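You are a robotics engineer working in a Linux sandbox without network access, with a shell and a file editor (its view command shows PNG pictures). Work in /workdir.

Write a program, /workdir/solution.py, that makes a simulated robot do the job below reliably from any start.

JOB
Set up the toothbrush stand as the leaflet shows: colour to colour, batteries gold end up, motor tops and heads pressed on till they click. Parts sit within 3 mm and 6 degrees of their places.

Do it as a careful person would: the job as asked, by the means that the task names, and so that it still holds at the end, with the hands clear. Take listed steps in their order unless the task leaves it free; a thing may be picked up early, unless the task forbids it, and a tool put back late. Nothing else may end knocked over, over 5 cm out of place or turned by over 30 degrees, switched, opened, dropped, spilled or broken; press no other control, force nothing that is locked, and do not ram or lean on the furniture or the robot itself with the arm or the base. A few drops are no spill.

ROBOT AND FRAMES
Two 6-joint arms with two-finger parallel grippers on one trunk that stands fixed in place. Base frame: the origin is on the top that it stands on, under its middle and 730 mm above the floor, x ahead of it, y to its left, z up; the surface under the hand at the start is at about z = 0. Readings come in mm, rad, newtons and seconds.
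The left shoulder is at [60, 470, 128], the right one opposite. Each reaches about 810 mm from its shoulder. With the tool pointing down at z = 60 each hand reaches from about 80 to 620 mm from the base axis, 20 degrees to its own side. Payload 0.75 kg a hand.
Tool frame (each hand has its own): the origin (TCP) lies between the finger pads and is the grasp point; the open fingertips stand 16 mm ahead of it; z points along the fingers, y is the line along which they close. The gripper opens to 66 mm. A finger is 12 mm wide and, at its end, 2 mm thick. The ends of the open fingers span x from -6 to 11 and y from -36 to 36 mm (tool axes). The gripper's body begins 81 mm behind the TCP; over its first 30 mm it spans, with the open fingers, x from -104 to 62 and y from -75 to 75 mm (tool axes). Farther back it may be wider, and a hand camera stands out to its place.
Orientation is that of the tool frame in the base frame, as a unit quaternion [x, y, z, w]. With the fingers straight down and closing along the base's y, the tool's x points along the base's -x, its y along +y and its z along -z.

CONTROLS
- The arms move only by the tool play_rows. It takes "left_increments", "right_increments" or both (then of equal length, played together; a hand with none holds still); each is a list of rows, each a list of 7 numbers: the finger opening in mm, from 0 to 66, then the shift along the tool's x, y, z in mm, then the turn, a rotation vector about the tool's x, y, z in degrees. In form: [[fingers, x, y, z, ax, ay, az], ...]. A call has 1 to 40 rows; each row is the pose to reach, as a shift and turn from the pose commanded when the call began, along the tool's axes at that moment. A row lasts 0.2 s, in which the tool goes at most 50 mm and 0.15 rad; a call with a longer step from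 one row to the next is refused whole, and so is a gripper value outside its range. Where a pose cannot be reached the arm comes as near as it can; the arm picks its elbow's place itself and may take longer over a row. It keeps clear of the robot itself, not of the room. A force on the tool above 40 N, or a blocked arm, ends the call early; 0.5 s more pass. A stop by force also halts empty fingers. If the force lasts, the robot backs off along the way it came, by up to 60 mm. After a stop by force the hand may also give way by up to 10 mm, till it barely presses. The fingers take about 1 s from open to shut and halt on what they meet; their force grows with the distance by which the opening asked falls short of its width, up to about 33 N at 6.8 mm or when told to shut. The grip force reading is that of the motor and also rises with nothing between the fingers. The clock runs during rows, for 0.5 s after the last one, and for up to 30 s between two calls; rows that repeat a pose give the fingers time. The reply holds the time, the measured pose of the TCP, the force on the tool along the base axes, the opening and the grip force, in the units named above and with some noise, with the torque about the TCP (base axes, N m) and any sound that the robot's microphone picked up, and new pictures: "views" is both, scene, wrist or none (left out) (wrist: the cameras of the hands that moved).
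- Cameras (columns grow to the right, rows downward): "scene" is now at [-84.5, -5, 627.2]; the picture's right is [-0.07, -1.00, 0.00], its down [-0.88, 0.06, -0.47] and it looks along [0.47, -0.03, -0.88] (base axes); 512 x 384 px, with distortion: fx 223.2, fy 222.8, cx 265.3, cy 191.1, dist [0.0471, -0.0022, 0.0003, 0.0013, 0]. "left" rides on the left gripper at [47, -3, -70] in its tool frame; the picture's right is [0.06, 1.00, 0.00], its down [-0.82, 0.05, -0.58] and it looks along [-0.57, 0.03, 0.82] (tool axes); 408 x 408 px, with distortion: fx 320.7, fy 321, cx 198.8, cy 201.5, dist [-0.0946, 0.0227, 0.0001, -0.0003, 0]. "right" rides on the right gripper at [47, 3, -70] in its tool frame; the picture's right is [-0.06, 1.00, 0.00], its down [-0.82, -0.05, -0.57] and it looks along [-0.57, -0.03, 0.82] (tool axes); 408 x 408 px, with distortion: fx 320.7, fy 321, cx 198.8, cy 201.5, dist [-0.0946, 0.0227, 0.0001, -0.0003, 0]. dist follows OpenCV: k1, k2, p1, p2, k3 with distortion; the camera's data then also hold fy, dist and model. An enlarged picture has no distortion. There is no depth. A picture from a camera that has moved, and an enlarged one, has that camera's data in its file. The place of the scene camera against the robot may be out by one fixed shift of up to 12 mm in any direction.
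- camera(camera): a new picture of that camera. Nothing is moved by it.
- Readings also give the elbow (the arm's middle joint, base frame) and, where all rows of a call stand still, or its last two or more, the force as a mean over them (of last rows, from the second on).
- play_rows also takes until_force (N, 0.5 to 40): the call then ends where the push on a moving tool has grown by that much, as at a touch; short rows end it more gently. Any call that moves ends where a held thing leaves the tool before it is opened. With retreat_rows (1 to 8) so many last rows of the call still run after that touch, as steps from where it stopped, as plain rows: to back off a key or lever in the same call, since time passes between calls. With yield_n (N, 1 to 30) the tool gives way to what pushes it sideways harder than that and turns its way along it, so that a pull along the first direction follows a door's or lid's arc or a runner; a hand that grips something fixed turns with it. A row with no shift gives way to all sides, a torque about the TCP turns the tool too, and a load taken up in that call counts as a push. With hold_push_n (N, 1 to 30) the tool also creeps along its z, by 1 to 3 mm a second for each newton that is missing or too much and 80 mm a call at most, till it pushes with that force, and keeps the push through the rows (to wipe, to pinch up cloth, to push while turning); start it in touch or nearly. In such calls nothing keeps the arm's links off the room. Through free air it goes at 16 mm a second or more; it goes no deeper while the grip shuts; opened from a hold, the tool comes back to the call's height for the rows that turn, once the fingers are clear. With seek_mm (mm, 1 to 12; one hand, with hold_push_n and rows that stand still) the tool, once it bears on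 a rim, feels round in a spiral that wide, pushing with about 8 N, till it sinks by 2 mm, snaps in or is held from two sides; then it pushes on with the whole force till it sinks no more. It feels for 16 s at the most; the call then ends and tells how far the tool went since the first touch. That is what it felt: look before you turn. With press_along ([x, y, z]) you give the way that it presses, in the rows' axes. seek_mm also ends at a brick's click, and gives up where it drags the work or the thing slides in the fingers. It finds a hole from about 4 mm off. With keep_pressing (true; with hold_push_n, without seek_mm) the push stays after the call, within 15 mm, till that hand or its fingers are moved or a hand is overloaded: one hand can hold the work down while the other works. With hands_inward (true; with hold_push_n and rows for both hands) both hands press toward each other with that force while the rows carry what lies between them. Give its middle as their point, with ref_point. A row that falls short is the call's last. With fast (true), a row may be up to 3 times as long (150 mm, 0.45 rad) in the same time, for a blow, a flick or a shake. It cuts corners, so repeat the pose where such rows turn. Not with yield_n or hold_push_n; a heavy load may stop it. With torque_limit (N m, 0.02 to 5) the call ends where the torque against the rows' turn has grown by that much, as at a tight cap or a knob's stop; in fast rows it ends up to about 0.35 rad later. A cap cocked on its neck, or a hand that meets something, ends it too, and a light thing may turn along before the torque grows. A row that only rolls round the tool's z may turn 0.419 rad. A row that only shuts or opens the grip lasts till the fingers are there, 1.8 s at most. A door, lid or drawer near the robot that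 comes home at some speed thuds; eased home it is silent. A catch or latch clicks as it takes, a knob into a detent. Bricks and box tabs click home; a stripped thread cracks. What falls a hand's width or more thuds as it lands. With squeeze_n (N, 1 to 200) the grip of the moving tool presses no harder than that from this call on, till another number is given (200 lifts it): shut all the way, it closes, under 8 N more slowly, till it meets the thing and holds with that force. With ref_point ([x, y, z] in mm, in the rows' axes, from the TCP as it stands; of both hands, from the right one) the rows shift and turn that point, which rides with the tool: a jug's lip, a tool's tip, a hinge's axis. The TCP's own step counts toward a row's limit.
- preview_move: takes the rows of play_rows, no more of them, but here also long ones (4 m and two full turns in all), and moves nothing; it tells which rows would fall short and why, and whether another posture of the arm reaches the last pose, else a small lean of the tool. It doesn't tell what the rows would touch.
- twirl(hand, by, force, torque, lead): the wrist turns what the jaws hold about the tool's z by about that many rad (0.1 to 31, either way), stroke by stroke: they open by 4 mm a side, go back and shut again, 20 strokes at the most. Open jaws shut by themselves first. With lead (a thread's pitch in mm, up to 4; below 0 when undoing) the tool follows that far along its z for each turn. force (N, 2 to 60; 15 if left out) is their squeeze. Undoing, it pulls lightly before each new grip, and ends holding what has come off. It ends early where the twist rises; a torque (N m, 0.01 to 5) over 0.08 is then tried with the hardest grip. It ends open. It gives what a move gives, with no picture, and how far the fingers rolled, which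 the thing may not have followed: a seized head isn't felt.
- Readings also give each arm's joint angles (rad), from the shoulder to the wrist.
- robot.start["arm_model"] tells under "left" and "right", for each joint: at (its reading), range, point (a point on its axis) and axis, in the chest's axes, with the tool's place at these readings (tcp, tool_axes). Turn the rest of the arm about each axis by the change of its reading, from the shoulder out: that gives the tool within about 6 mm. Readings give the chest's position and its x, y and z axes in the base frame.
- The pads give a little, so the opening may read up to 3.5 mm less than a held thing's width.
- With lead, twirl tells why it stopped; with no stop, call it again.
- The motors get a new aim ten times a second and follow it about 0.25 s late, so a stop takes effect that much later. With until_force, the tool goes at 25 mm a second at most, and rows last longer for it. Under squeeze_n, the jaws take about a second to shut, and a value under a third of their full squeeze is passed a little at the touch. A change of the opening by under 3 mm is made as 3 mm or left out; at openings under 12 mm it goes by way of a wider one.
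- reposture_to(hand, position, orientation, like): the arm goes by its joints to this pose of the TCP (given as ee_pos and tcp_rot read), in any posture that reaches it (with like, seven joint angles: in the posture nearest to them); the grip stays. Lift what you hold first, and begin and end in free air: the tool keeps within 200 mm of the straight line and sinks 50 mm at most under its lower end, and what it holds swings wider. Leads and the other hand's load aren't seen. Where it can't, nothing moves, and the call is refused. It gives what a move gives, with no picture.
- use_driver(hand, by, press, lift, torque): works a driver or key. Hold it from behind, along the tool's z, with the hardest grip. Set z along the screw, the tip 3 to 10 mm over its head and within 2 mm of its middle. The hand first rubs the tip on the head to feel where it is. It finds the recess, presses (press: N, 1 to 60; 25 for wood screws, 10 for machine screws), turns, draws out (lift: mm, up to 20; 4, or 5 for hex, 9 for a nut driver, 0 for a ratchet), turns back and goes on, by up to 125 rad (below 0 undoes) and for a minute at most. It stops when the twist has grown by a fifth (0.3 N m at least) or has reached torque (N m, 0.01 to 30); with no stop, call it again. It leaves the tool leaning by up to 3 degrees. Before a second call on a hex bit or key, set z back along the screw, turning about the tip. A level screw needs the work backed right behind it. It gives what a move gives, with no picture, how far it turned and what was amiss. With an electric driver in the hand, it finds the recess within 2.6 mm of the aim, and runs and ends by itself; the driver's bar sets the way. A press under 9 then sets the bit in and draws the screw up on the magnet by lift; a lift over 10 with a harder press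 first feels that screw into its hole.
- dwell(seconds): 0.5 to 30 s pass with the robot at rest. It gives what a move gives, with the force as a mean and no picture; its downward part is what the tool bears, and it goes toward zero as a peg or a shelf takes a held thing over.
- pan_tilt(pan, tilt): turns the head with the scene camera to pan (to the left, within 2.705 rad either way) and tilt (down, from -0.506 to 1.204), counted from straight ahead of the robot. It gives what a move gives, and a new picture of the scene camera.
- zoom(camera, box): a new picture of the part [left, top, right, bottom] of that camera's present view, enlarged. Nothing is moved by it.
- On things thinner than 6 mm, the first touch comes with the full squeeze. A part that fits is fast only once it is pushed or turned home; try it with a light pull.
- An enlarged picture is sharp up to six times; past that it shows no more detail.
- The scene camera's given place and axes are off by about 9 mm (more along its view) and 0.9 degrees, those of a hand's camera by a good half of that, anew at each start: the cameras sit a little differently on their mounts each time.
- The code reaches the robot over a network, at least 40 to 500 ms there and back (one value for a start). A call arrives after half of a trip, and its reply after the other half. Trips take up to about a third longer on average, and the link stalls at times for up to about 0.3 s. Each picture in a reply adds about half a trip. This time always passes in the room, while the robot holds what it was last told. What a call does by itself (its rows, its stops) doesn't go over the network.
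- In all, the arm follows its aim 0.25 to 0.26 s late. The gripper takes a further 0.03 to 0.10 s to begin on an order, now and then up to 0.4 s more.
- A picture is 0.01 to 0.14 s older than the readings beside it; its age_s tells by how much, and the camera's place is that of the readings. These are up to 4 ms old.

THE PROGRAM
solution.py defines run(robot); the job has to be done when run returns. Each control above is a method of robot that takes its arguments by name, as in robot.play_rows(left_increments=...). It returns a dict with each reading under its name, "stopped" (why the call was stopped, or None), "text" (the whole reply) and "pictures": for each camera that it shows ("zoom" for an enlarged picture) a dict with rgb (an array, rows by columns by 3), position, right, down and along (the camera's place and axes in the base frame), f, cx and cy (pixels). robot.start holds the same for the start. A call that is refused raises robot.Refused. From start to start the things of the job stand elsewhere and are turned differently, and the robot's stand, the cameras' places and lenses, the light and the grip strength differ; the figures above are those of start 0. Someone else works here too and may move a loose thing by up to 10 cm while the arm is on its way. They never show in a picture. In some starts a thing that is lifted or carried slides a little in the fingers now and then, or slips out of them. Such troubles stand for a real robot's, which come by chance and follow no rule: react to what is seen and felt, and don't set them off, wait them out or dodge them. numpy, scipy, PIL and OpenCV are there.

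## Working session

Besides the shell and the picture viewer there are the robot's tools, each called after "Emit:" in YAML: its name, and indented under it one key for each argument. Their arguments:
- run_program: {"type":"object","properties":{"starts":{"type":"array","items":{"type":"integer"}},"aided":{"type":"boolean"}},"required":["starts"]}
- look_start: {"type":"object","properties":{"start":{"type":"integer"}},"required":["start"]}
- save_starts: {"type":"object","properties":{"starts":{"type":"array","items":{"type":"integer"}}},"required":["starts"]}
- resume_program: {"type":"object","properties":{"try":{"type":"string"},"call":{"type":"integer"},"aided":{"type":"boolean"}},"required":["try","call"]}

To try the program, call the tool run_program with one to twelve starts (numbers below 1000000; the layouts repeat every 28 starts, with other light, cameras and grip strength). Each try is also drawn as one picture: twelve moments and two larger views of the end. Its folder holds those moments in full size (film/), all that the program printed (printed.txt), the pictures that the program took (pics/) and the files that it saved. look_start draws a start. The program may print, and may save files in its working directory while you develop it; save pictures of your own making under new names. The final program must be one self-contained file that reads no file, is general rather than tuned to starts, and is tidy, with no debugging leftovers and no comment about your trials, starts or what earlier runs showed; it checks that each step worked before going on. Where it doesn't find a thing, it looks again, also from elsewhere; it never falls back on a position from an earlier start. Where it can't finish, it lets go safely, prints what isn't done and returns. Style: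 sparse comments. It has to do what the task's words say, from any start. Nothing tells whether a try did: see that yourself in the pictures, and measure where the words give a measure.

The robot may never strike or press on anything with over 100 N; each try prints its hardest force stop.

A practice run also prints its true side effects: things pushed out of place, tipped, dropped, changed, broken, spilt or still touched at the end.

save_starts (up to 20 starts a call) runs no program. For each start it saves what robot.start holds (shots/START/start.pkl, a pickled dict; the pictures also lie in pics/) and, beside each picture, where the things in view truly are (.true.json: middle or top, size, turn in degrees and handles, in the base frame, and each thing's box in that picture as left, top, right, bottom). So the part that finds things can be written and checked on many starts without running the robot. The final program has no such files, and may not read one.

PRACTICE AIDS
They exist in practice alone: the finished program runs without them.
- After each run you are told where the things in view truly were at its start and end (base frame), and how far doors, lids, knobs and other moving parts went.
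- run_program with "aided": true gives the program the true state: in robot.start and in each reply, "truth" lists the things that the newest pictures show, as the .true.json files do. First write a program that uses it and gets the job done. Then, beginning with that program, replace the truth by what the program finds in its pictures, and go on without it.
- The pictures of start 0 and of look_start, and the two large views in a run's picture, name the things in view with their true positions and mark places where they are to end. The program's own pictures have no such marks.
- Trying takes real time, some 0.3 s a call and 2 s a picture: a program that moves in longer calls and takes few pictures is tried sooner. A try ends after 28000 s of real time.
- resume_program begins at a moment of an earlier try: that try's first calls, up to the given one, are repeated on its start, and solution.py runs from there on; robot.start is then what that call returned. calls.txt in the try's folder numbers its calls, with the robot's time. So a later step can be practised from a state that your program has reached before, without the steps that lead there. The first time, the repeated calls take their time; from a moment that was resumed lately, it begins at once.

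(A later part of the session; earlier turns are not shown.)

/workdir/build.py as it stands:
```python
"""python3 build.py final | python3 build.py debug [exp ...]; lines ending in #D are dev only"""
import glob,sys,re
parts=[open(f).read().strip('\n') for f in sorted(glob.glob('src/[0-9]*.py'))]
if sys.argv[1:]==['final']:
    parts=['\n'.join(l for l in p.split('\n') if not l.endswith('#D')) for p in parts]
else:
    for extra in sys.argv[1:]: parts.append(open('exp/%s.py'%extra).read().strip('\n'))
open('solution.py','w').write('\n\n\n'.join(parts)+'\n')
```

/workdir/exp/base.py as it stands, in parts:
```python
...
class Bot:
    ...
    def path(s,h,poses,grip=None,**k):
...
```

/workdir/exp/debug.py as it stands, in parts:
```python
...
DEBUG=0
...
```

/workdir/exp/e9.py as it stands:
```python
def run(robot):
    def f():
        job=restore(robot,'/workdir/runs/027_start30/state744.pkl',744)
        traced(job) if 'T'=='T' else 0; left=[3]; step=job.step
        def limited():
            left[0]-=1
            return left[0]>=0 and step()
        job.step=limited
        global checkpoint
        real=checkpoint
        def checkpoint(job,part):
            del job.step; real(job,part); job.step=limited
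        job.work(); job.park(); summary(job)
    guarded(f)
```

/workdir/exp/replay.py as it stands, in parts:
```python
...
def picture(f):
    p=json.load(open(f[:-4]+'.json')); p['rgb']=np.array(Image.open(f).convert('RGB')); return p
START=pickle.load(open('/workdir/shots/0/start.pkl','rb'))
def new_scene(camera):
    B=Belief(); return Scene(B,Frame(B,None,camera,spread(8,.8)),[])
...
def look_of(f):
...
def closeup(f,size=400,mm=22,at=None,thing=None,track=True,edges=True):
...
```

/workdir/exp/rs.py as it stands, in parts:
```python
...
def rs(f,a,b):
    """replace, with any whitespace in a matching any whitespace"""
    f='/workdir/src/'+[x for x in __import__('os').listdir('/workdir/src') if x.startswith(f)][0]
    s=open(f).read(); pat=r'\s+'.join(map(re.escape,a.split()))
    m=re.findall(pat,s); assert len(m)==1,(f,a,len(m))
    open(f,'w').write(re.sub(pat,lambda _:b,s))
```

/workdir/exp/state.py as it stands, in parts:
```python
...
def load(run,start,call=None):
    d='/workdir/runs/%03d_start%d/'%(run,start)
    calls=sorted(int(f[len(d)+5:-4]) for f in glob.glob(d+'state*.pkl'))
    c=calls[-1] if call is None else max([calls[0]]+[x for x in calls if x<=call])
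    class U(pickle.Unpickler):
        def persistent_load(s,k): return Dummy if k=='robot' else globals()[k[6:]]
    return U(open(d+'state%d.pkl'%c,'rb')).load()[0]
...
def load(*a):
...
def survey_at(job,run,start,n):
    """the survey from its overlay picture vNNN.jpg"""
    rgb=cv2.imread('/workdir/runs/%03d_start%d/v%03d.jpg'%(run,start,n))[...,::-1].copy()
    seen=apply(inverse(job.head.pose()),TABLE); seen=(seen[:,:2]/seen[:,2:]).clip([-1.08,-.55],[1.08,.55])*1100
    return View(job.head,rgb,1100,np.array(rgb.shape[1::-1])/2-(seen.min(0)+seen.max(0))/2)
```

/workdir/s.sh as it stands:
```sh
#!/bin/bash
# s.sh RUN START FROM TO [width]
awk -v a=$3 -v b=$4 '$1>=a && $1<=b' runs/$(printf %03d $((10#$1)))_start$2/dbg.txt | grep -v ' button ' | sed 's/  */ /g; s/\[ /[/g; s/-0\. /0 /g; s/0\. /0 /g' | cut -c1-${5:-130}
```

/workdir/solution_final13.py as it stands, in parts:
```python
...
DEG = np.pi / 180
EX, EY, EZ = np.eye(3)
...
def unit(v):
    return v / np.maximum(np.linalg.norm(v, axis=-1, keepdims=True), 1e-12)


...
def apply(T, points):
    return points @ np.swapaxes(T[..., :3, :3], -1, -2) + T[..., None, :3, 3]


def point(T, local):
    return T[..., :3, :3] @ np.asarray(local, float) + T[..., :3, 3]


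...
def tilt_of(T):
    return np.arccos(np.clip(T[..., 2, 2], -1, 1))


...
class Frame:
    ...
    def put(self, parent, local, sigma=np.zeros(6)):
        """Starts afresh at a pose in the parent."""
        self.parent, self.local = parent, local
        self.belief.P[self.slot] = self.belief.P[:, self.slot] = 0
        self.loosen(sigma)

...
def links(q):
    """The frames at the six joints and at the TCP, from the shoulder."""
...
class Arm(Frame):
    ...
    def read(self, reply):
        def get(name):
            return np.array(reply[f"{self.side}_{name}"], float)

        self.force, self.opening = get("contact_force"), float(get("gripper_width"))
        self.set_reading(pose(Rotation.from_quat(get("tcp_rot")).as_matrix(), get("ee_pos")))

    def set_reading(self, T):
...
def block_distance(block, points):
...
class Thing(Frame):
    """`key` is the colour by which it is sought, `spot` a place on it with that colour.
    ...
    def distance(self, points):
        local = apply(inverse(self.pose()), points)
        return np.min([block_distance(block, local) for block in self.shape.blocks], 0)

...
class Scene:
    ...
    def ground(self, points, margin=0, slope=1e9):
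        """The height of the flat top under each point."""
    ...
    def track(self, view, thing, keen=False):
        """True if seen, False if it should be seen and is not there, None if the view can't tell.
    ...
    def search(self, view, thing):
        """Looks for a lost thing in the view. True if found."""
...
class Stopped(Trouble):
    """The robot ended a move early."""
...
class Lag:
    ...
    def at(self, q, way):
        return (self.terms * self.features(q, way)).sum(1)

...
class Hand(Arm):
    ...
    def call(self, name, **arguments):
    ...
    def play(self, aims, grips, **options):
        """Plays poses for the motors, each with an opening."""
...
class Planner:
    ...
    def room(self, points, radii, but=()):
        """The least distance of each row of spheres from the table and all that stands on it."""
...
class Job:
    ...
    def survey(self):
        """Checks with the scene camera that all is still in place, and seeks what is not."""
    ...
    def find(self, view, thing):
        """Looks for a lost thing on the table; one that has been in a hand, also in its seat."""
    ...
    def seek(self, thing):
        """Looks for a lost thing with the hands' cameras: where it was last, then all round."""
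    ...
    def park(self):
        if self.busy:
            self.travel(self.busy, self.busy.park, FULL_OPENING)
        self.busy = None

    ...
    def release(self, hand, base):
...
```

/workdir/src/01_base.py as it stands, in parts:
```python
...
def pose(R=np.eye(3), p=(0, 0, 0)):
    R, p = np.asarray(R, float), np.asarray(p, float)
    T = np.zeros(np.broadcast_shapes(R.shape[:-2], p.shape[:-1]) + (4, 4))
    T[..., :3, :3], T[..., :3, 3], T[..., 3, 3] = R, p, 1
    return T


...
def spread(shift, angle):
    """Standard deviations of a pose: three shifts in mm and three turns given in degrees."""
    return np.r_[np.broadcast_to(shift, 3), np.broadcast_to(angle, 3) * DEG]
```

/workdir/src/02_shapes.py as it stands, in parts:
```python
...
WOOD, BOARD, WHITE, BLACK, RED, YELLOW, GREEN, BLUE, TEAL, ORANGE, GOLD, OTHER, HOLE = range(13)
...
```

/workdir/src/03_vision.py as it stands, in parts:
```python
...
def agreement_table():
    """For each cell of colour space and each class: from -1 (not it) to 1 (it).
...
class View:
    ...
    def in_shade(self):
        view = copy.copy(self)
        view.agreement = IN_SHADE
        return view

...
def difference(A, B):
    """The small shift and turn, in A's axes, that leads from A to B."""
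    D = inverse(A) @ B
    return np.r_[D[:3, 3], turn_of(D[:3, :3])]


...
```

```bash
cd /workdir && cat > /tmp/t4.py <<'E'
exec(open('/workdir/exp/state.py').read())
import re
from scipy.optimize import differential_evolution
np.set_printoptions(precision=1,suppress=True,linewidth=200)
D=[d for d in pickle.load(open('runs/047_start0/probe.pkl','rb')) if 'joint' not in d[5] and d[4].argmin()!=4]
T=np.array([d[1] for d in D]); y=np.array(['body' in d[5] for d in D]); g=np.array([d[4].min() for d in D])
base=np.array([[60,470 if (d[4].argmin()<2) else -470,0] for d in D])
own=np.array([(d[0]=='left')==(d[4].argmin()<2) for d in D]); print(own.mean(),y[own].mean(),y[~own].mean())
Z=np.arange(16,-210,-8.)
P=apply(T,Z[:,None]*EZ)-base[:,None]
rad=np.hypot(P[...,0],P[...,1])
for k in (0,2,6,10,14,20,27):
    print(Z[k],'bad max',np.sort(rad[y,k])[::-1][:6],'ok min',np.sort(rad[~y,k])[:6])
m=rad[:,2:].min(1)
for lo in range(90,200,5): 
    a=(m>=lo)&(m<lo+5); print(lo,y[a].sum(),a.sum())
for i in np.nonzero(y&(m>150))[0]: print(m[i],g[i],P[i,2],P[i,-3],D[i][3]/DEG,re.search(r"short by ([\d.]+) mm",D[i][5]).group(1))
E
python3 /tmp/t4.py
```

```text
1.0 0.18664383561643835 nan
16.0 bad max [309.6 274.9 273.3 272.2 251.8 237.4] ok min [ 98.4 108.7 109.2 111.6 112.  112.9]
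0.0 bad max [295.  263.5 263.3 262.3 240.9 228.5] ok min [110.1 117.6 118.5 118.9 121.7 122. ]
-32.0 bad max [266.3 246.3 241.  240.9 220.9 211.9] ok min [127.  128.8 131.3 131.3 131.6 132.4]
-64.0 bad max [238.3 229.4 220.8 219.8 203.8 197.2] ok min [131.5 133.4 134.9 136.6 137.8 138.7]
-96.0 bad max [216.8 216.3 216.1 213.8 212.8 211.4] ok min [134.9 135.5 135.5 136.1 137.8 146.7]
-144.0 bad max [261.3 258.4 257.6 257.5 255.4 254.2] ok min [125.1 132.2 133.5 134.4 136.4 136.5]
-200.0 bad max [313.9 312.4 310.4 308.6 308.  304. ] ok min [ 96.9  97.8 103.9 106.1 111.6 119.6]
90 0 2
95 0 1
100 0 1
105 2 3
110 2 3
115 8 12
120 3 11
125 8 19
130 10 20
135 19 35
140 9 30
145 8 26
150 12 42
155 7 46
160 9 44
165 8 46
170 1 36
175 2 39
180 0 29
185 1 24
190 0 29
195 0 27
153.79941160585497 -19.00958802480301 [ 101.4 -115.6   68.7] [ 136.5 -101.   256.9] [-36.  -27.4 149.  -10.8  64.8 -53.5] 15.0
167.07614932775863 7.240614980190124 [ 117.4 -196.    10.4] [ -32.6 -163.9  125.9] [-103.3    5.7  159.3   77.8   54.8   -1.2] 11.0
150.90843294336653 1.5983822417137787 [142.4  50.   50.4] [208.1  49.6 230.8] [  13.2  -13.4  144.     4.9   68.9 -115.8] 12.0
156.76377459987296 -4.961916358453095 [164.3  36.5  28.9] [157.   12.4 219.3] [  4.2 -23.9 155.6   9.8  46.1 -55.7] 14.0
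151.39772980216995 -18.554346933008816 [154.3 -29.1  99.4] [138.8 156.8 144.9] [ 49.9   5.9 149.7 -43.4  93.9 -16.3] 4.0
160.53880477496037 -16.236926756756105 [105.3 126.7  78.4] [188.6  17.2 212.3] [   3.8  -14.3  150.3   37.9   76.9 -139.2] 7.0
158.65716627123038 -19.237108659078856 [  81.8 -135.9   10.6] [ 117.4 -120.   198.6] [-45.1 -16.7 155.6 -15.2  46.3 -98. ] 41.0
169.44623732024527 0.508083297563175 [ 146.  -128.5   16.3] [185.3  57.1  45.7] [ 19.   33.1 150.  -59.5  79.6 129.6] 4.0
167.34086933921768 1.0116892591251059 [170.5  28.6  41.9] [165.4  27.9 233.9] [  9.6 -24.4 152.3  -0.   50.6 -46.2] 4.0
176.9824502706803 -2.8990516328649534 [ 131.5 -118.4   19.8] [ 137.3 -116.8  211.7] [ -40.3  -17.1  152.3   -2.1   45.9 -113.2] 9.0
158.0320392874691 1.0284092881936573 [148.  144.9  19.7] [151.   53.5 188.5] [ 18.2 -15.8 158.2  46.7  38.9  54.8] 16.0
162.92983538176463 -3.7170191746980237 [167.   18.6  57.5] [ 146.2 -133.7  172.6] [-43.9  -3.5 151.2  42.   75.2 -17.7] 17.0
152.60952091751244 -10.436640926439907 [127.2  92.7  28.9] [139.2  62.7 218.2] [ 23.7 -24.8 156.5  12.9  48.7  12.6] 12.0
154.115399081707 0.8408646606201273 [206.1   5.1  20.1] [145.6 -58.  191. ] [-22.9 -17.3 158.6  44.7  37.2  49.3] 7.0
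167.2624614725086 -8.626297028570661 [ 99.3 134.6  37.1] [132.3 121.1 225.8] [ 42.  -20.  151.   11.9  54.3  85.3] 16.0
172.03216971874227 0.11972791227937307 [145.9  91.1  34.4] [173.   81.6 224.2] [ 25.  -17.2 149.1   7.4  54.5  63.9] 8.0
167.0880038126477 -6.428865865116975 [153.2  66.9  27.1] [153.   67.1 219.1] [ 23.7 -21.6 153.9  -0.1  47.7 132.8] 17.0
158.85819043255046 -8.170828772185125 [156.5  60.4  17.4] [ 59.5 176.5 135.6] [ 72.9   4.8 154.8 -47.   64.6  33.1] 37.0
164.8350662628743 -12.277956915500283 [ 124.1 -119.4   52.3] [ 113.  -120.7  244. ] [ -47.1  -26.8  151.5    3.4   53.3 -103.6] 7.0
187.91093313875314 -1.6078727495518592 [195.6  29.   42.4] [114.3 191.5 104.3] [ 60.8  17.5 147.1 -52.6  80.3 -64.4] 28.0
164.87934561609117 -5.282293127384733 [ 139.3 -109.8   25.7] [ 129.6 -103.5  217.3] [-38.7 -21.7 154.4   0.5  43.8  58. ] 17.0
153.0343124831917 -15.750979037230834 [199.9  -1.4  35.1] [ 99.1 120.2 144.4] [ 52.8  -1.7 161.  -64.8  62.2 157.5] 20.0
157.38600765190353 -14.626857929514074 [139.6 -72.7  78.7] [173.2 -50.7 266.5] [-16.  -26.3 146.1  -9.8  68.4 117.4] 5.0
177.22376761638017 18.39316093339781 [126.8 204.9  73.1] [-57.6 169.4 113.6] [111.2  11.8 156.6 -77.5  80.1   3.3] 29.0
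162.95542803971725 1.1809192345226762 [197.8  15.6 103.9] [ 77.5 162.5 132.9] [ 66.7   6.1 156.1 -61.4  89.7  45. ] 12.0
161.15873343372778 6.874375378214694 [ 125.5 -101.1   14.1] [ 141.8 -152.2  198.5] [-47.3  -8.7 148.    8.2  55.7  41.6] 11.0
159.04490356999258 12.105020042294655 [131.5 228.3  20. ] [119.5 115.5 174.9] [ 43.  -11.2 158.5  81.3  23.1  68.6] 9.0
154.69829734129374 -17.126189107557067 [139.9 -96.9  27.1] [131.6 -83.6 218.5] [-32.4 -24.3 156.   -2.9  44.1  84.6] 22.0
159.04991602022744 0.17816231583366005 [139.4 -76.6  39.7] [190.7 -77.3 224.7] [-21.9 -14.1 146.2  -6.2  62.5 113. ] 12.0
150.2746798256889 -9.900606511883439 [143.8 -43.6  18.5] [148.7 -58.5 209.8] [-21.7 -21.2 156.1   4.8  48.2 -46.4] 17.0
166.72973838829046 -15.340304602696008 [163.6 -32.2  49.9] [164.6 -31.6 241.9] [-10.9 -25.9 151.4  -0.3  54.7 110.8] 7.0
168.62469409768957 -9.148118436645788 [162.8 -52.4  41.6] [161.3 -49.9 233.6] [-17.2 -24.1 152.2  -0.8  51.3  63.7] 9.0
152.80329492424235 -14.725119780369099 [129.7  80.8  31.7] [150.6  65.6 222. ] [ 23.3 -22.8 154.1   8.3  53.  124.3] 23.0
153.0891312867807 -11.82644993254442 [ 99.8 152.8  26.6] [ 91.4 125.6 216.4] [  53.9  -24.1  156.4    4.3   39.7 -109.1] 4.0
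153.53359089689235 0.8982517416669396 [ 194.5 -177.5   81.5] [156.7 -15.1 176.7] [ -3.2 -12.4 160.  -85.8  56.7 -68.1] 26.0
162.27410575057567 -7.167788881742055 [ 145.5 -105.1   25.7] [142.  -81.1 216.2] [ -29.5  -22.   155.    -8.4   42.8 -113.9] 13.0
164.08586991050345 -14.132678757493125 [141.1  83.8  52.3] [142.3  84.8 244.3] [  30.8  -26.7  151.4   -0.1   55.8 -123.6] 8.0
161.4059330302628 -18.248647086811914 [176.5 -10.7  15.6] [  89.9 -176.3   59.6] [ -64.8   28.9  150.2   52.7   77.3 -154.9] 49.0
153.02398773394103 0.6234957917144897 [ 227.7 -130.4   43.4] [157.4   9.4 154.8] [  5.5  -5.6 161.1 -92.   49.5 -58.2] 22.0
166.273499073469 -9.433320304646614 [ 106.  -145.6   38.8] [ 130.4 -104.   224.6] [-38.  -22.9 153.5 -19.3  49.  135.8] 5.0/tmp/t4.py:8: RuntimeWarning: Mean of empty slice.
  own=np.array([(d[0]=='left')==(d[4].argmin()<2) for d in D]); print(own.mean(),y[own].mean(),y[~own].mean())
numpy/_core/_methods.py:144: RuntimeWarning: invalid value encountered in scalar divide
  ret = ret.dtype.type(ret / rcount)
```

```bash
cd /workdir && cat exp/rs.py; cat exp/lib.py; cat > /tmp/ed.py <<'E'
exec(open('exp/rs.py').read())
rs('03','''    table = np.c_[table, np.maximum(table[:, ORANGE], table[:, BLACK])]
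    return np.vstack([table, np.minimum(table, 0)]).astype(np.float32)


AGREEMENT = agreement_table()
IN_SHADE = AGREEMENT.copy()  # under the hand, white and blue may look as dark as black
IN_SHADE[:, [WHITE, BLUE]] = np.maximum(AGREEMENT[:, [WHITE, BLUE]], AGREEMENT[:, [BLACK]])
''','''    table = np.c_[table, np.maximum(table[:, ORANGE], table[:, BLACK])]
    if shade:  # under the hand, white and blue may look as dark as black
        table[:, [WHITE, BLUE]] = np.maximum(table[:, [WHITE, BLUE]], table[:, [BLACK]])
    sheen = np.minimum(table[:-1, WHITE], np.interp(tints[:, 2], [4.4, 4.8], [0.8, 0]))
    table[:-1, BLACK] = np.maximum(table[:-1, BLACK], sheen)
    table[:-1, GOLD] = np.maximum(table[:-1, GOLD], np.interp(tints[:, 2], [5.0, 5.3], [-1, 0]))
    return np.vstack([table, np.minimum(table, 0)]).astype(np.float32)


AGREEMENT, IN_SHADE = agreement_table(False), agreement_table(True)
''')
rs('03','def agreement_table():','def agreement_table(shade):')
E
python3 /tmp/ed.py; cat > /tmp/t5.py <<'E'
import sys,time
exec(open('/workdir/exp/state.py').read())
np.set_printoptions(precision=1,suppress=True,linewidth=200)
NEW=AGREEMENT.copy(),IN_SHADE.copy()
ns={}; exec('\n'.join(open('/workdir/src_bak13/'+f).read() for f in ('01_base.py','02_shapes.py','03_vision.py')),ns); OLD=ns['AGREEMENT'],ns['IN_SHADE']
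def use(t): AGREEMENT[:]=t[0]; IN_SHADE[:]=t[1]
if __name__=='__main__':
  for n in range(104,112):
    out=[]
    for t in (OLD,NEW):
        use(t); sc,v,th=look_of('runs/046_start22/l%03d.pkl'%n) if os.path.exists('runs/046_start22/l%03d.pkl'%n) else (None,)*3
        if not sc: break
        T=th.pose(); r=sc.track(v,th,True); out.append((r,difference(T,th.pose())/spread(1,1)))
    print(n,out)
  for t in (OLD,NEW):
    use(t); job=load(46,22,40); sc=job.scene; view=survey_at(job,46,22,1); DEBUG=1
    b=[p for p in sc.parts if p.kind=='battery' and p.state=='lost'][0]
    print(sc.search(view,b), b.pose()[:3,3])
E
sed -i '1s/^/import os\n/' /tmp/t5.py; python3 /tmp/t5.py
```

```text
import re
def rs(f,a,b):
    """replace, with any whitespace in a matching any whitespace"""
    f='/workdir/src/'+[x for x in __import__('os').listdir('/workdir/src') if x.startswith(f)][0]
    s=open(f).read(); pat=r'\s+'.join(map(re.escape,a.split()))
    m=re.findall(pat,s); assert len(m)==1,(f,a,len(m))
    open(f,'w').write(re.sub(pat,lambda _:b,s))
import glob,time,pickle,json,sys
for _f in sorted(glob.glob('/workdir/src/[0-9]*.py')): exec(compile(open(_f).read(),_f,'exec'))
exec(open('/workdir/exp/plot.py').read())
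exec(open('/workdir/exp/draw.py').read())
np.set_printoptions(precision=2,suppress=True,linewidth=170)Traceback (most recent call last):
  File "/tmp/t5.py", line 12, in <module>
    use(t); sc,v,th=look_of('runs/046_start22/l%03d.pkl'%n) if os.path.exists('runs/046_start22/l%03d.pkl'%n) else (None,)*3
    ~~~^^^
  File "/tmp/t5.py", line 7, in use
    def use(t): AGREEMENT[:]=t[0]; IN_SHADE[:]=t[1]
                ~~~~~~~~~^^^
ValueError: could not broadcast input array from shape (432002,13) into shape (432002,15)
```

```bash
cd /workdir && sed -i 's/^        table = np.c_\[table, np.maximum/    table = np.c_[table, np.maximum/' src/03_vision.py && sed -n 28,54p src/03_vision.py && python3 /tmp/t5.py
```

```text
def agreement_table(shade):
    """For each cell of colour space and each class: from -1 (not it) to 1 (it).

    A blank row follows, and then the cells again for pixels that can only speak against a class.
    """
    tints = CELL_LOW + (np.indices(CELLS).reshape(3, -1).T + 0.5) * CELL_SIZE
    chances = np.vstack([class_chances(some) for some in np.array_split(tints, 20)])
    odds = np.log(np.float32(chances / np.maximum(SHARE, 0.08)) + 1e-9)
    odds[:, OTHER] = 0
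    table = np.vstack([np.clip(odds / 1.5, -1, 1), np.zeros(len(TINT))])
    for colour, alike in ((GOLD, YELLOW), (YELLOW, GOLD), (ORANGE, GOLD)):
        table[:-1, colour] = np.maximum(table[:-1, colour], np.clip(odds[:, alike] / 1.5, -1, 0.4))
    table = np.c_[table, np.maximum(table[:, ORANGE], table[:, BLACK])]
    if shade:  # under the hand, white and blue may look as dark as black
        table[:, [WHITE, BLUE]] = np.maximum(table[:, [WHITE, BLUE]], table[:, [BLACK]])
    sheen = np.minimum(table[:-1, WHITE], np.interp(tints[:, 2], [4.4, 4.8], [0.8, 0]))
    table[:-1, BLACK] = np.maximum(table[:-1, BLACK], sheen)
    table[:-1, GOLD] = np.maximum(table[:-1, GOLD], np.interp(tints[:, 2], [5.0, 5.3], [-1, 0]))
    return np.vstack([table, np.minimum(table, 0)]).astype(np.float32)


AGREEMENT, IN_SHADE = agreement_table(False), agreement_table(True)

BLANK = int(np.prod(CELLS))


104 [(True, array([ 2.2, -3.8,  0.1, -2.6,  2.9,  0.9])), (True, array([ 2. , -3.9,  0.2, -2.7,  3.2,  1. ]))]
105 [(True, array([ 0.6, 10. ,  1.2, -0.4,  3.5, -1.1])), (True, array([ 0.8,  9.8,  1. ,  0.1,  1.7, -0.9]))]
106 [(None, array([0., 0., 0., 0., 0., 0.])), (None, array([0., 0., 0., 0., 0., 0.]))]
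107 []
108 [(True, array([  9.9,   6.6,   3.7,   9.2, -12.9,   0. ])), (True, array([  8.3,  11.3,   4.2,  14.4, -10.9,   0.1]))]
109 [(None, array([0., 0., 0., 0., 0., 0.])), (True, array([-2.3,  4.4, -0.4,  3.5,  3.6,  0. ]))]
110 [(None, array([0., 0., 0., 0., 0., 0.])), (True, array([-2. ,  4.3, -0.4,  3.8,  3.4,  0. ]))]
111 [(True, array([ 0.2,  1.7, -0.8,  2.4,  0.4, -0. ])), (True, array([ 0.2,  1.7, -0.8,  2.4,  0.4, -0. ]))]
    battery [268. 366.  33.] tilt 0/1 found 0.92 agree 0.50 score 357 area 1228 gap -0.2 True
    battery [398. 328.  24.] tilt 0/1 found 0.90 agree 0.45 score 219 area 1029 gap -1.0 True
    battery [192. 431.  12.] tilt 88/87 found 0.97 agree -0.06 score 313 area 1494 gap -3.6 False
    battery [398. 327.  11.] tilt 103/93 found 0.72 agree 0.35 score 154 area 962 gap -1.8 True
    battery [396. 326.  13.] tilt 87/88 found 0.69 agree 0.33 score 145 area 1037 gap -2.5 False
    battery [270. 366.  14.] tilt 89/91 found 0.56 agree 0.20 score 35 area 1263 gap -1.5 True
False [ 378.4 -311.9   28.5]
    battery [268. 366.  33.] tilt 0/1 found 0.93 agree 0.36 score 295 area 1239 gap -0.2 True
    battery [398. 328.  24.] tilt 0/1 found 0.93 agree 0.44 score 245 area 1029 gap -1.1 True
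    battery [314. 295.  33.] tilt 0/1 found 0.60 agree 0.12 score 143 area 1117 gap -0.1 True
    battery [192. 430.  13.] tilt 87/87 found 0.96 agree 0.11 score 899 area 1512 gap -3.1 False
    battery [192. 430.  14.] tilt 87/88 found 0.96 agree 0.16 score 929 area 1520 gap -2.1 False
    battery [190. 428.  17.] tilt 61/88 found 0.97 agree 0.13 score 909 area 1621 gap 1.1 False
    battery [397. 326.  12.] tilt 103/92 found 0.74 agree 0.45 score 208 area 981 gap -1.2 True
    battery [190. 428.  17.] tilt 71/88 found 0.97 agree 0.09 score 844 area 1623 gap 1.4 False
    battery [270. 367.  13.] tilt 93/93 found 0.61 agree 0.22 score 76 area 1213 gap -3.5 False
True [191.8 403.5  14.9]
```

```bash
cd /workdir && python3 - <<'E'
s=open('src/03_vision.py').read()
s=s.replace("agreement_table(False), agreement_table(True)\n\nBLANK","agreement_table(False), agreement_table(True)\nBLANK")
open('src/03_vision.py','w').write(s)
E
cat > /tmp/t6.py <<'E'
__name__='x'
exec(open('/tmp/t5.py').read())
import collections
half=int(sys.argv[1]); rng=np.random.default_rng(0)
fs=sorted(glob.glob('runs/04[2346]_start*/l[0-9]*.pkl'))[half::2]
cnt=collections.Counter(); t0=time.time()
for f in fs:
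    d=pickle.load(open(f,'rb'))
    bat=d['target']>=18
    if rng.random()>(0.8 if bat else 0.12): continue
    out=[]
    for t in (OLD,NEW):
        use(t); sc,v,th=look_of(f); T=th.pose(); r=sc.track(v,th,th.kind!='battery' or th.state!='held')
        if r is None and th.state in('loose','set'): r=sc.track(v.in_shade(),th)
        out.append((r,th.pose()))
    dd=difference(out[0][1],out[1][1]); dd[:3]+=np.cross(dd[3:],th.shape.middle); dd/=spread(1,1)
    if th.shape.is_round: dd[5]=0
    big=np.abs(dd).max()>1.2
    cnt[bat,out[0][0],out[1][0],big]+=1
    if big or out[0][0]!=out[1][0]: print(f[5:],th.name,th.state,'tilt %d'%(tilt_of(T)/DEG),out[0][0],out[1][0],dd,'moved old/new %.1f %.1f'%tuple(np.linalg.norm(point(o[1],th.shape.middle)-point(T,th.shape.middle)) for o in out),flush=True)
    if time.time()-t0>520: break
print(cnt,f)
E
export OMP_NUM_THREADS=1 OPENBLAS_NUM_THREADS=1; python3 /tmp/t6.py 0 > /tmp/o0 2>&1 & python3 /tmp/t6.py 1 > /tmp/o1 2>&1; wait; cat /tmp/o0 /tmp/o1
```

```text
044_start88/l025.pkl tube held tilt 0 True True [  0.6   0.8   1.1  -0.3   0.4 -24.2] moved old/new 0.1 1.6
046_start22/l105.pkl battery loose tilt 94 True True [-0.6 -0.4 -0.2  0.5 -1.8  0. ] moved old/new 10.4 9.9
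046_start22/l108.pkl battery loose tilt 104 True True [-0.6  2.5  0.2  5.2  2.   0. ] moved old/new 5.7 6.9
046_start22/l110.pkl battery loose tilt 88 None True [-0.5  2.6 -0.4  3.8  3.4  0. ] moved old/new 0.0 2.7
Counter({(False, True, True, np.False_): 269, (True, True, True, np.False_): 240, (False, False, False, np.False_): 5, (True, None, None, np.False_): 3, (True, True, True, np.True_): 2, (True, False, False, np.False_): 1, (False, True, True, np.True_): 1, (True, None, True, np.True_): 1}) runs/046_start22/l300.pkl
042_start72/l083.pkl battery loose tilt 86 True True [ 0.2  2.  -0.2  9.3 -1.2  0. ] moved old/new 4.2 3.8
042_start72/l091.pkl battery loose tilt 89 True True [-0.3 -1.2 -0.6  0.  -0.   0. ] moved old/new 2.0 3.4
044_start88/l024.pkl tube held tilt 1 True True [ 0.3  1.2  1.4 -0.5  0.1 -1.6] moved old/new 0.8 2.2
046_start22/l109.pkl battery loose tilt 88 None True [-0.7  2.9 -0.4  3.5  3.6  0. ] moved old/new 0.0 3.0
Counter({(False, True, True, np.False_): 271, (True, True, True, np.False_): 237, (True, None, None, np.False_): 6, (False, None, None, np.False_): 4, (True, True, True, np.True_): 2, (False, False, False, np.False_): 1, (False, True, True, np.True_): 1, (True, None, True, np.True_): 1}) runs/046_start22/l301.pkl
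```

```bash
cd /workdir && cat > /tmp/t7.py <<'E'
__name__='x'
exec(open('/tmp/t5.py').read())
fs=['044_start88/l025','042_start72/l083','042_start72/l091','046_start22/l105','046_start22/l108']
rows=[]
for t in (OLD,NEW):
    use(t); rows.append(np.hstack([closeup('runs/'+f+'.pkl',330,70 if 'l025' in f else 34) for f in fs]))
cv2.imwrite('/tmp/a.png',np.vstack(rows)[...,::-1])
E
python3 /tmp/t7.py; ./s.sh 44 88 60 110 | head -40
```

```text
61 v11 True d [-0.1 0 0.2 -0.1 0 0 ] cam 0.2 n2 
63 v12 True d [0 0.3 0.1 0 0 0 ] cam 0.3 n2 
63 at grasp [-0.3 -0.2 0.4 0.2 0 0 ]
64 closed 52.4 want 54.1
66 v13 True d [0.3 -0.3 0.5 -0.5 -0.2 0 ] cam 0.4 n2 
66 goes to 0 [304.3 181.2 17.2] left 0.0
68 v14 True d [0 0 0 0 0 -0.] cam 0.6 n3 
70 v15 True d [0.2 0 0.1 0 -0.2 0 ] cam 0.9 n2 
70 hover [-0.3 0.1 14.6 0 -0.4 -0.1]
71 entered [0.2 0.3 -0.2 -0.1 -0.1 -0.1] [0.8 -0.7 4.6]
72 down [-0.3 0.8 -0.3 0 0 0 ] [2.3 -2.7 9.3]
75 v16 True d [0.3 -0.3 0.1 0 -0.1 0 ] cam 0.4 n3 
75 SET beaker [0.5 -0.4 0.1 0 ] False
75 ===== tube 91s
75 plan tube cost 1.7 right tilt -15 at 36 room 20.0
75 hover at 75
80 v17 True d [3.4 -1.6 -1.5 -0.3 -0.7 -0.4] cam 2.9 n4 
80 plan tube cost 1.7 right tilt -15 at 36 room 20.0
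80 hover at 75
82 v18 True d [0.1 -1.4 0.7 0.5 -0.3 -0.1] cam 2.6 n2 
85 v19 True d [-0.8 0.6 2.7 1.7 -2.1 -0.1] cam 0.2 n2 
86 at grasp [1.1 -0.3 -0.2 0.1 0.1 -0.2]
87 closed 26.0 want 27.7
89 v20 True d [0 0.6 1.8 -0.8 0 0 ] cam 0.5 n2 
89 goes to 0 [303.5 73.9 17.2] left 0.1
91 v21 True d [-0.7 -0.7 -1.2 0.5 -0.8 -1.1] cam 3.5 n4 
93 v22 True d [-0.2 -0.3 -0.5 0 -0.2 -0.1] cam 1.4 n2 
93 hover [-0.6 2.4 14.2 0.8 -0.4 0.1]
95 v23 True d [-0.1 -0.1 0.1 0.1 0.1 0 ] cam 0.4 n2 
95 hover [-0.7 1.4 19.6 0.1 0 0.1]
96 entered [-0.8 -1.9 14.1 -0.4 0.3 0.1] [-0.4 -1.2 4.3]
97 wiggled [-1.1 -1.7 13.6 -0.2 0.4 -0.1] [-6. -15.2 -1.5]
98 down [-1.4 -1.9 13.4 -0.9 0.6 -0.2] [-2. -2.9 10.8]
100 v24 True d [-0.2 -0.7 0.5 2.3 -0.6 -1.8] cam 1.0 n3 
102 v25 True d [0.4 0.6 0.9 -0.3 0.3 -8.9] cam 1.0 n2 
102 hover [1. 0.1 22.5 -0.1 0 -8.9]
104 v26 True d [0.2 0.6 1. -0.2 0.1 -3.6] cam 0.2 n2 
104 hover [-0.8 0.8 28.5 -0.6 0.3 -3.7]
106 v27 True d [-0.1 0 -0.1 0.2 -0.3 -0.5] cam 0.6 n2 
106 hover [0 -0.2 22.6 -0.1 -0.2 -0.2]
```

View /tmp/a.png

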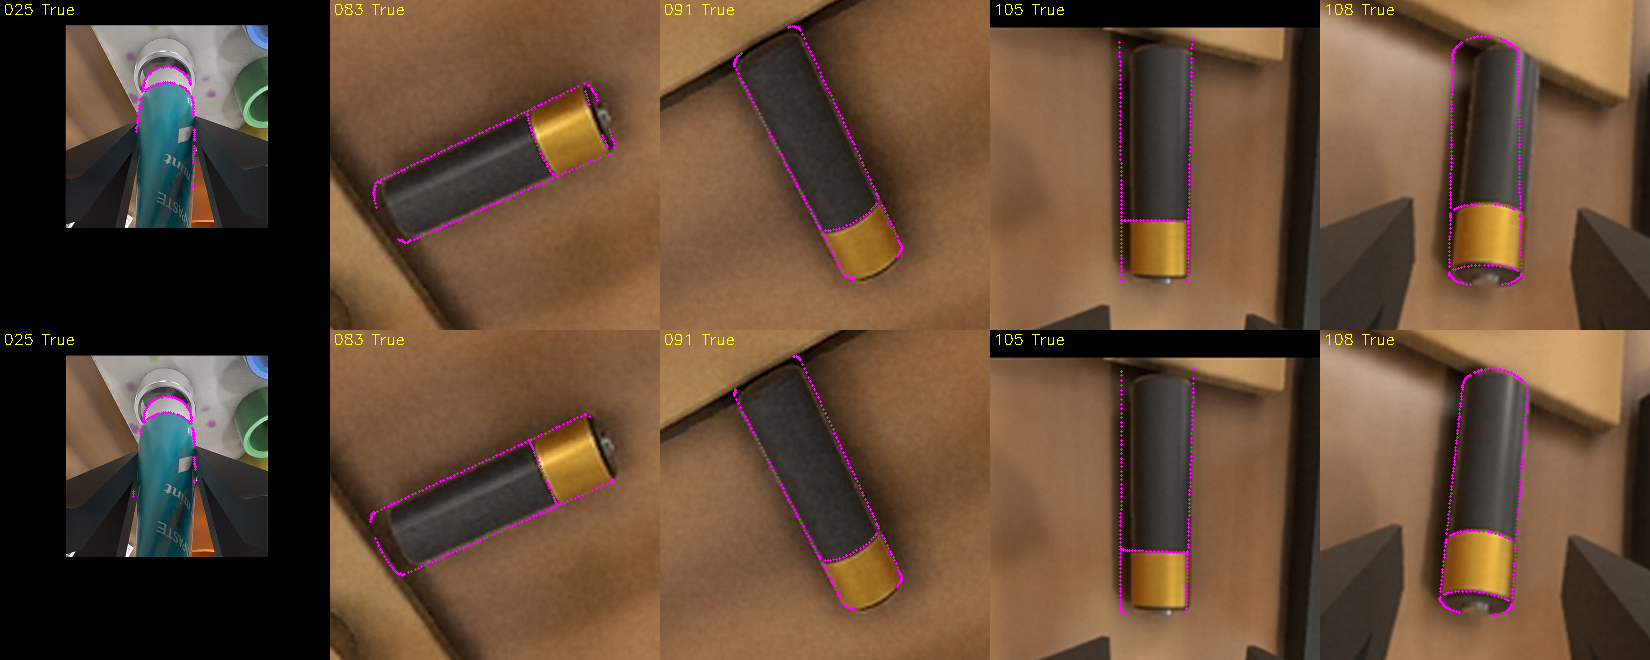

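```bash
cd /workdir && ls runs/045_start22/pics | head -12; cat >> exp/state.py <<'E'
class Fake:
    """replays the first survey of a run"""
    Refused=Exception
    def __init__(s,d):
        fs=sorted(glob.glob(d+'/pics/*.png')); s.start=dict(START)
        s.wide=[f for f in fs if f.endswith('scene.png')][1]; s.z=iter([f for f in fs if 'zoom' in f])
    def pan_tilt(s,**k): return {'pictures':{'scene':picture(s.wide)}}
    def zoom(s,**k): return {'pictures':{'zoom':picture(next(s.z))}}
def first_survey(d):
    job=Job(Fake(d))
    for h in job.hands: h.set_reading(h.park)
    return job
E
cat > /tmp/t8.py <<'E'
__name__='x'
exec(open('/tmp/t5.py').read())
def snap(*a): return 0
half=int(sys.argv[1])
for d in sorted(glob.glob('runs/04[0-5]_start*'))[half::2]:
    out=[]
    use(NEW); job=first_survey(d); sc=job.scene
    keep=[]; hv=job.head.view; job.head.view=lambda *a:keep.append(hv(*a)) or keep[0]
    cells=[p for p in sc.parts if p.kind=='battery']; sc.parts=sc.parts[:-4]
    job.survey(); miss=[t.name for t in sc.fixtures+sc.parts if t.state=='lost']
    cells.append(Thing(job.belief,'battery',cells[0].shape,GOLD,EZ*42,[(0,7),(50,7)])); sc.parts+=cells
    for t in (OLD,NEW):
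        use(t)
        for c in cells: c.state='lost'
        out.append(sorted((*point(c.pose(),c.shape.middle).round().astype(int).tolist(),int(tilt_of(c.pose())/DEG)) for c in cells if job.find(keep[0],c)))
    same=len(out[0])==len(out[1]) and np.abs(np.subtract(*out)).max()<5
    print(d[5:],miss,len(out[0]),len(out[1]),'' if same and len(out[0])==4 else out,flush=True)
E
export OMP_NUM_THREADS=1 OPENBLAS_NUM_THREADS=1; (timeout 560 python3 /tmp/t8.py 0 > /tmp/o0 2>&1 & timeout 560 python3 /tmp/t8.py 1 > /tmp/o1 2>&1; wait); cat /tmp/o0 /tmp/o1
```

```text
000_left.json
000_left.png
000_right.json
000_right.png
000_scene.json
000_scene.png
001_scene.json
001_scene.png
007_zoom.json
007_zoom.png
008_zoom.json
008_zoom.png
040_start46 [] 4 4 
040_start57 ['beaker'] 4 4 
040_start60 [] 4 4 
041_start62 [] 4 4 
041_start64 [] 4 4 [[(231, 421, 33, 0), (243, 357, 33, 0), (271, 387, 16, 92), (293, 210, 25, 0)], [(231, 421, 33, 0), (243, 357, 33, 0), (271, 387, 33, 0), (293, 210, 25, 0)]]
041_start66 [] 4 4 
042_start68 [] 4 4 
042_start70 [] 3 4 [[(240, 145, 33, 0), (255, 213, 33, 0), (273, 381, 13, 88)], [(240, 145, 33, 0), (255, 213, 33, 0), (276, 385, 7, 87), (316, 260, 33, 0)]]
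042_start72 [] 3 4 [[(256, 335, 9, 86), (299, 213, 33, 0), (477, 250, 7, 91)], [(256, 335, 8, 86), (270, 165, 33, 0), (299, 213, 33, 0), (472, 248, 14, 91)]]
043_start74 [] 4 4 [[(232, 313, 33, 0), (250, 281, 33, 0), (288, 158, 33, 0), (324, 301, 27, 83)], [(232, 313, 33, 0), (250, 281, 33, 0), (288, 158, 33, 0), (333, 307, 16, 91)]]
043_start84 [] 4 4 
043_start86 [] 4 4 
044_start75 [] 4 4 
044_start88 [] 4 4 
044_start90 [] 4 4 
045_start20 [] 4 4 
045_start22 [] 2 3 [[(296, 392, 33, 0), (424, 354, 26, 0)], [(222, 461, 10, 87), (296, 392, 33, 0), (424, 354, 26, 0)]]
045_start24 [] 4 4 
040_start47 [] 4 4 
040_start59 [] 4 4 
040_start61 [] 3 4 [[(261, 293, 33, 0), (302, 157, 34, 0), (316, 294, 33, 0)], [(261, 293, 33, 0), (302, 157, 34, 0), (316, 294, 33, 0), (333, 238, 34, 1)]]
041_start63 [] 4 4 [[(242, 341, 33, 1), (257, 203, 33, 0), (277, 241, 33, 0), (282, 113, 25, 0)], [(245, 345, 27, 0), (257, 203, 33, 0), (277, 241, 33, 0), (282, 113, 25, 0)]]
041_start65 [] 4 4 [[(262, 468, 33, 0), (288, 587, 8, 91), (387, 481, 33, 0), (439, 363, 34, 0)], [(262, 468, 33, 0), (283, 579, 16, 91), (387, 481, 33, 0), (441, 364, 31, 0)]]
041_start67 ['board'] 4 4 
042_start69 [] 4 4 [[(238, 508, 33, 0), (241, 558, 26, 0), (268, 322, 25, 0), (366, 550, 33, 0)], [(238, 508, 33, 0), (240, 557, 26, 0), (268, 322, 25, 0), (371, 556, 26, 0)]]
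042_start71 [] 3 3 [[(239, 242, 33, 0), (268, 477, 13, 88), (407, 439, 33, 0)], [(239, 242, 33, 0), (271, 482, 8, 88), (407, 439, 33, 0)]]
042_start73 [] 4 4 
043_start75 [] 4 4 
043_start85 [] 4 4 [[(240, 328, 33, 0), (344, 308, 33, 0), (376, 326, 33, 0), (467, 343, 7, 89)], [(240, 328, 33, 0), (344, 308, 33, 0), (376, 326, 33, 0), (453, 335, 21, 93)]]
043_start87 [] 4 4 
044_start86 [] 4 4 
044_start89 [] 4 4 [[(260, 296, 33, 0), (303, 161, 34, 0), (315, 298, 33, 0), (332, 243, 15, 88)], [(260, 296, 33, 0), (303, 161, 34, 0), (315, 298, 33, 0), (331, 242, 19, 82)]]
044_start91 [] 4 4 
045_start21 [] 4 4 
045_start23 [] 3 4 [[(233, 353, 34, 0), (354, 452, 33, 0), (385, 466, 33, 0)], [(233, 353, 34, 0), (354, 452, 33, 0), (385, 466, 33, 0), (386, 434, 33, 0)]]
045_start25 [] 4 4 
```

```bash
cd /workdir && cat > /tmp/t9.py <<'E'
exec(open('/workdir/exp/state.py').read())
import collections
G=collections.defaultdict(list)
sc=new_scene(np.eye(4)); things=sc.fixtures+sc.parts
for d in sorted(glob.glob('runs/04[0-6]_start*')):
    seq=[]
    for f in sorted(glob.glob(d+'/l[0-9]*.pkl')):
        x=pickle.load(open(f,'rb')); t=things[x['target']]; st,_,T,_=x['things'][x['target']]
        if t not in sc.parts: continue
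        for th,(s,_,TT,_) in zip(things,x['things']): th.state=s; th.put(None,x['camera']@TT)
        T=t.pose(); p=apply(T,t.shape.corners)
        if st=='loose' and T[2,3]<40 and not sc.stand.distance(p).min()<3:
            seq.append((f[-7:-4],x['target'],t.kind,tilt_of(T)>.5,(p[:,2]-sc.ground(p,2)).min()))
        elif st=='held' and seq and seq[-1][1]==x['target']:
            s=[q for q in seq if q[1]==x['target']]; G[t.kind,bool(s[-1][3])].append(s[-1][4])
            if s[-1][4]>2.5: print(d[5:],t.kind,s[-1][3],[(q[0],round(q[4],1)) for q in s[-6:]])
            seq=[]
for k,v in sorted(G.items()): print(k,len(v),np.percentile(v,[0,10,50,90,100]).round(1))
E
time python3 /tmp/t9.py
```

```text
040_start60 tube False [('015', np.float64(-0.3)), ('016', np.float64(1.6)), ('017', np.float64(3.6))]
041_start64 top False [('117', np.float64(3.7)), ('118', np.float64(3.9)), ('119', np.float64(3.9)), ('120', np.float64(3.8))]
042_start68 tube True [('015', np.float64(-0.7)), ('016', np.float64(-0.0)), ('017', np.float64(7.1)), ('018', np.float64(5.6))]
043_start75 top True [('165', np.float64(3.2)), ('166', np.float64(3.0)), ('167', np.float64(2.9)), ('168', np.float64(2.9))]
043_start85 top False [('147', np.float64(-1.1)), ('148', np.float64(0.4)), ('149', np.float64(5.0)), ('150', np.float64(4.5))]
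044_start86 handle False [('062', np.float64(0.2)), ('063', np.float64(0.2)), ('064', np.float64(2.3)), ('065', np.float64(2.6)), ('066', np.float64(2.7))]
046_start22 tube False [('014', np.float64(-0.1)), ('015', np.float64(0.7)), ('016', np.float64(4.8))]
('battery', False) 118 [-8.5 -0.7 -0.4 -0.2  1.4]
('battery', True) 16 [-0.6 -0.6 -0.4  0.1  2. ]
('beaker', False) 28 [-0.6 -0.4 -0.2  0.3  2.2]
('beaker', True) 5 [-0.6 -0.5 -0.4 -0.  -0. ]
('handle', False) 129 [-7.7 -0.   0.3  0.9  2.7]
('handle', True) 28 [-3.  -2.1 -0.5  0.1  0.4]
('head', False) 150 [-0.7 -0.5 -0.1  0.2  2.3]
('top', False) 61 [-0.9 -0.6 -0.3  0.7  4.5]
('top', True) 123 [-1.7 -0.7 -0.4 -0.   2.9]
('tube', False) 31 [-0.6  0.   0.8  1.8  4.8]
('tube', True) 3 [-0.1  0.   0.4  4.6  5.6]
real	0m15.445s
user	0m7.564s
sys	0m1.768s
```

```bash
cd /workdir && cat > /tmp/ed.py <<'E'
exec(open('exp/rs.py').read())
rs('08','''at = points[..., 0] - radii < 170 + most
        for block in self.scene.own:
            room[at] = np.minimum(room[at], block_distance(block, points[at]) - radii[at])
''','''at = points[..., 0] - radii < 180 + most
        for block in self.scene.own:  # the robot keeps a margin of its own from its body
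            gap = block_distance(block, points[at]) - radii[at]
            room[at] = np.minimum(room[at], np.maximum(gap / 3, gap - 12))''')
rs('07','''def resync(self):
        """Makes the commanded pose known by commanding the present one outright."""
        aim = self.mount @ links(self.q - self.lag.at(self.q, np.zeros(6)))[-1]
        self.call("reposture_to", hand=self.side, position=aim[:3, 3].tolist(),
                  orientation=Rotation.from_matrix(aim[:3, :3]).as_quat().tolist())
        self.aim = aim
''','''def resting_aim(self):
        return self.mount @ links(self.q - self.lag.at(self.q, np.zeros(6)))[-1]

    def resync(self):
        """Makes the commanded pose known by commanding the present one outright.

        That is refused close to the robot's body, so then the hand first moves away from it.
        """
        for _ in range(4):
            aim = self.resting_aim()
            with contextlib.suppress(Stopped):
                self.call("reposture_to", hand=self.side, position=aim[:3, 3].tolist(),
                          orientation=Rotation.from_matrix(aim[:3, :3]).as_quat().tolist())
                self.aim = aim
                return
            away = unit(EX + unit((aim - self.mount)[:3, 3] * [1, 1, 0])) + EZ / 2
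            row = [self.grip, *(8 * away @ aim[:3, :3]).tolist(), 0, 0, 0]
            self.call("play_rows", **{self.side + "_increments": [row]})
        raise Stopped("the " + self.side + " hand is stuck")''')
rs('07','''aim = self.mount @ links(self.q - self.lag.at(self.q, np.zeros(6)))[-1]
        return self.play(np.array([aim] * 4), [self.grip] + [opening] * 3, **options)''',
'''return self.play(np.array([self.resting_aim()] * 4), [self.grip] + [opening] * 3, **options)''')
rs('09','''self.planner.shunned.pop()
        self.release(hand, None)''','''self.release(hand, None)
        self.planner.shunned.pop()''')
rs('09','''if not self.seek(parts[0]):''','''self.park()
            self.survey()
            if parts[0].state == "lost" and not self.seek(parts[0]):''')
E
python3 /tmp/ed.py; diff -r src_bak13 src | grep '^[<>]' | cut -c1-130; cat res.sh
```

```text
< def agreement_table():
> def agreement_table(shade):
>     if shade:  # under the hand, white and blue may look as dark as black
>         table[:, [WHITE, BLUE]] = np.maximum(table[:, [WHITE, BLUE]], table[:, [BLACK]])
>     sheen = np.minimum(table[:-1, WHITE], np.interp(tints[:, 2], [4.4, 4.8], [0.8, 0]))
>     table[:-1, BLACK] = np.maximum(table[:-1, BLACK], sheen)
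>     table[:-1, GOLD] = np.maximum(table[:-1, GOLD], np.interp(tints[:, 2], [5.0, 5.3], [-1, 0]))
< AGREEMENT = agreement_table()
< IN_SHADE = AGREEMENT.copy()  # under the hand, white and blue may look as dark as black
< IN_SHADE[:, [WHITE, BLUE]] = np.maximum(AGREEMENT[:, [WHITE, BLUE]], AGREEMENT[:, [BLACK]])
> AGREEMENT, IN_SHADE = agreement_table(False), agreement_table(True)
>     def resting_aim(self):
>         return self.mount @ links(self.q - self.lag.at(self.q, np.zeros(6)))[-1]
> 
<         """Makes the commanded pose known by commanding the present one outright."""
<         aim = self.mount @ links(self.q - self.lag.at(self.q, np.zeros(6)))[-1]
<         self.call("reposture_to", hand=self.side, position=aim[:3, 3].tolist(),
<                   orientation=Rotation.from_matrix(aim[:3, :3]).as_quat().tolist())
<         self.aim = aim
>         """Makes the commanded pose known by commanding the present one outright.
> 
>         That is refused close to the robot's body, so then the hand first moves away from it.
>         """
>         for _ in range(4):
>             aim = self.resting_aim()
>             with contextlib.suppress(Stopped):
>                 self.call("reposture_to", hand=self.side, position=aim[:3, 3].tolist(),
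>                           orientation=Rotation.from_matrix(aim[:3, :3]).as_quat().tolist())
>                 self.aim = aim
>                 return
>             away = unit(EX + unit((aim - self.mount)[:3, 3] * [1, 1, 0])) + EZ / 2
>             row = [self.grip, *(8 * away @ aim[:3, :3]).tolist(), 0, 0, 0]
>             self.call("play_rows", **{self.side + "_increments": [row]})
>         raise Stopped("the " + self.side + " hand is stuck")
<         aim = self.mount @ links(self.q - self.lag.at(self.q, np.zeros(6)))[-1]
<         return self.play(np.array([aim] * 4), [self.grip] + [opening] * 3, **options)
>         return self.play(np.array([self.resting_aim()] * 4), [self.grip] + [opening] * 3, **options)
<         at = points[..., 0] - radii < 170 + most
<         for block in self.scene.own:
<             room[at] = np.minimum(room[at], block_distance(block, points[at]) - radii[at])
>         at = points[..., 0] - radii < 180 + most
>         for block in self.scene.own:  # the robot keeps a margin of its own from its body
>             gap = block_distance(block, points[at]) - radii[at]
>             room[at] = np.minimum(room[at], np.maximum(gap / 3, gap - 12))
<         self.planner.shunned.pop()
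>         self.planner.shunned.pop()
<             if not self.seek(parts[0]):
>             self.park()
>             self.survey()
>             if parts[0].state == "lost" and not self.seek(parts[0]):
#!/bin/bash
# res.sh RUN START CALL [steps]: builds a resume program
cat > exp/e9.py <<EOF
def run(robot):
    def f():
        job=restore(robot,'/workdir/runs/$(printf %03d $1)_start$2/state$3.pkl',$3)
        traced(job) if 'T'=='$5' else 0; left=[${4:-999}]; step=job.step
        def limited():
            left[0]-=1
            return left[0]>=0 and step()
        job.step=limited
        global checkpoint
        real=checkpoint
        def checkpoint(job,part):
            del job.step; real(job,part); job.step=limited
        job.work(); job.park(); summary(job)
    guarded(f)
EOF
python3 build.py debug trace e9
```

```bash
cd /workdir && cat > /tmp/ed.py <<'E'
exec(open('exp/rs.py').read())
rs('07','''def resync(self):
        """Makes the commanded pose known by commanding the present one outright.

        That is refused close to the robot's body, so then the hand first moves away from it.
        """''','''def shy_away(self):
        """A small step away from the robot's body, close to which all moves fall short."""
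        away = unit(EX + unit((self.reading - self.mount)[:3, 3] * [1, 1, 0])) + EZ / 2
        row = [self.grip, *(8 * away @ self.reading[:3, :3]).tolist(), 0, 0, 0]
        self.call("play_rows", **{self.side + "_increments": [row]})

    def resync(self):
        """Makes the commanded pose known by commanding the present one outright."""''')
rs('07','''away = unit(EX + unit((aim - self.mount)[:3, 3] * [1, 1, 0])) + EZ / 2
            row = [self.grip, *(8 * away @ aim[:3, :3]).tolist(), 0, 0, 0]
            self.call("play_rows", **{self.side + "_increments": [row]})
        raise''','''self.shy_away()
        raise''')
E
python3 /tmp/ed.py; grep -n "def play" -A24 src/07_hand.py
```

```text
91:    def play(self, aims, grips, **options):
92-        """Plays poses for the motors, each with an opening."""
93-        lead = difference(self.aim, aims[0])
94-        count = int(max(np.linalg.norm(lead[:3]) / 45, np.linalg.norm(lead[3:]) / 0.14))
95-        if count:
96-            shares = np.arange(1, count + 1)[:, None] / (count + 1)
97-            aims = np.vstack([nudged(self.aim, shares * lead), aims])
98-            grips = np.r_[[self.grip] * count, grips]
99-        for first in range(0, len(aims), 40):
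100-            steps = inverse(self.aim) @ aims[first:first + 40]
101-            rows = np.c_[np.clip(grips[first:first + 40], 0, FULL_OPENING), steps[:, :3, 3],
102-                         turn_of(steps[:, :3, :3]) / DEG]
103-            reply = self.call("play_rows", **{self.side + "_increments": rows.tolist()}, **options)
104-            self.aim, self.grip = aims[first:first + 40][-1], rows[-1, 0]
105-            if reply["stopped"] or "out of reach" in reply["text"]:
106-                self.aim = None
107-                raise Stopped(reply["stopped"] or "out of reach")
108-        return reply
109-
110-    def drive(self, path, speed=1.0, grip=None, free=True):
111-        """Goes through joint readings, with the commands set off by the expected lag."""
112-        if self.aim is None:
113-            self.resync()
114-        path = np.vstack([self.q, np.clip(path, LOW + 2 * DEG, HIGH - 2 * DEG)])
115-        steps = (lambda T: inverse(T[:-1]) @ T[1:])(links(path)[-1])
```

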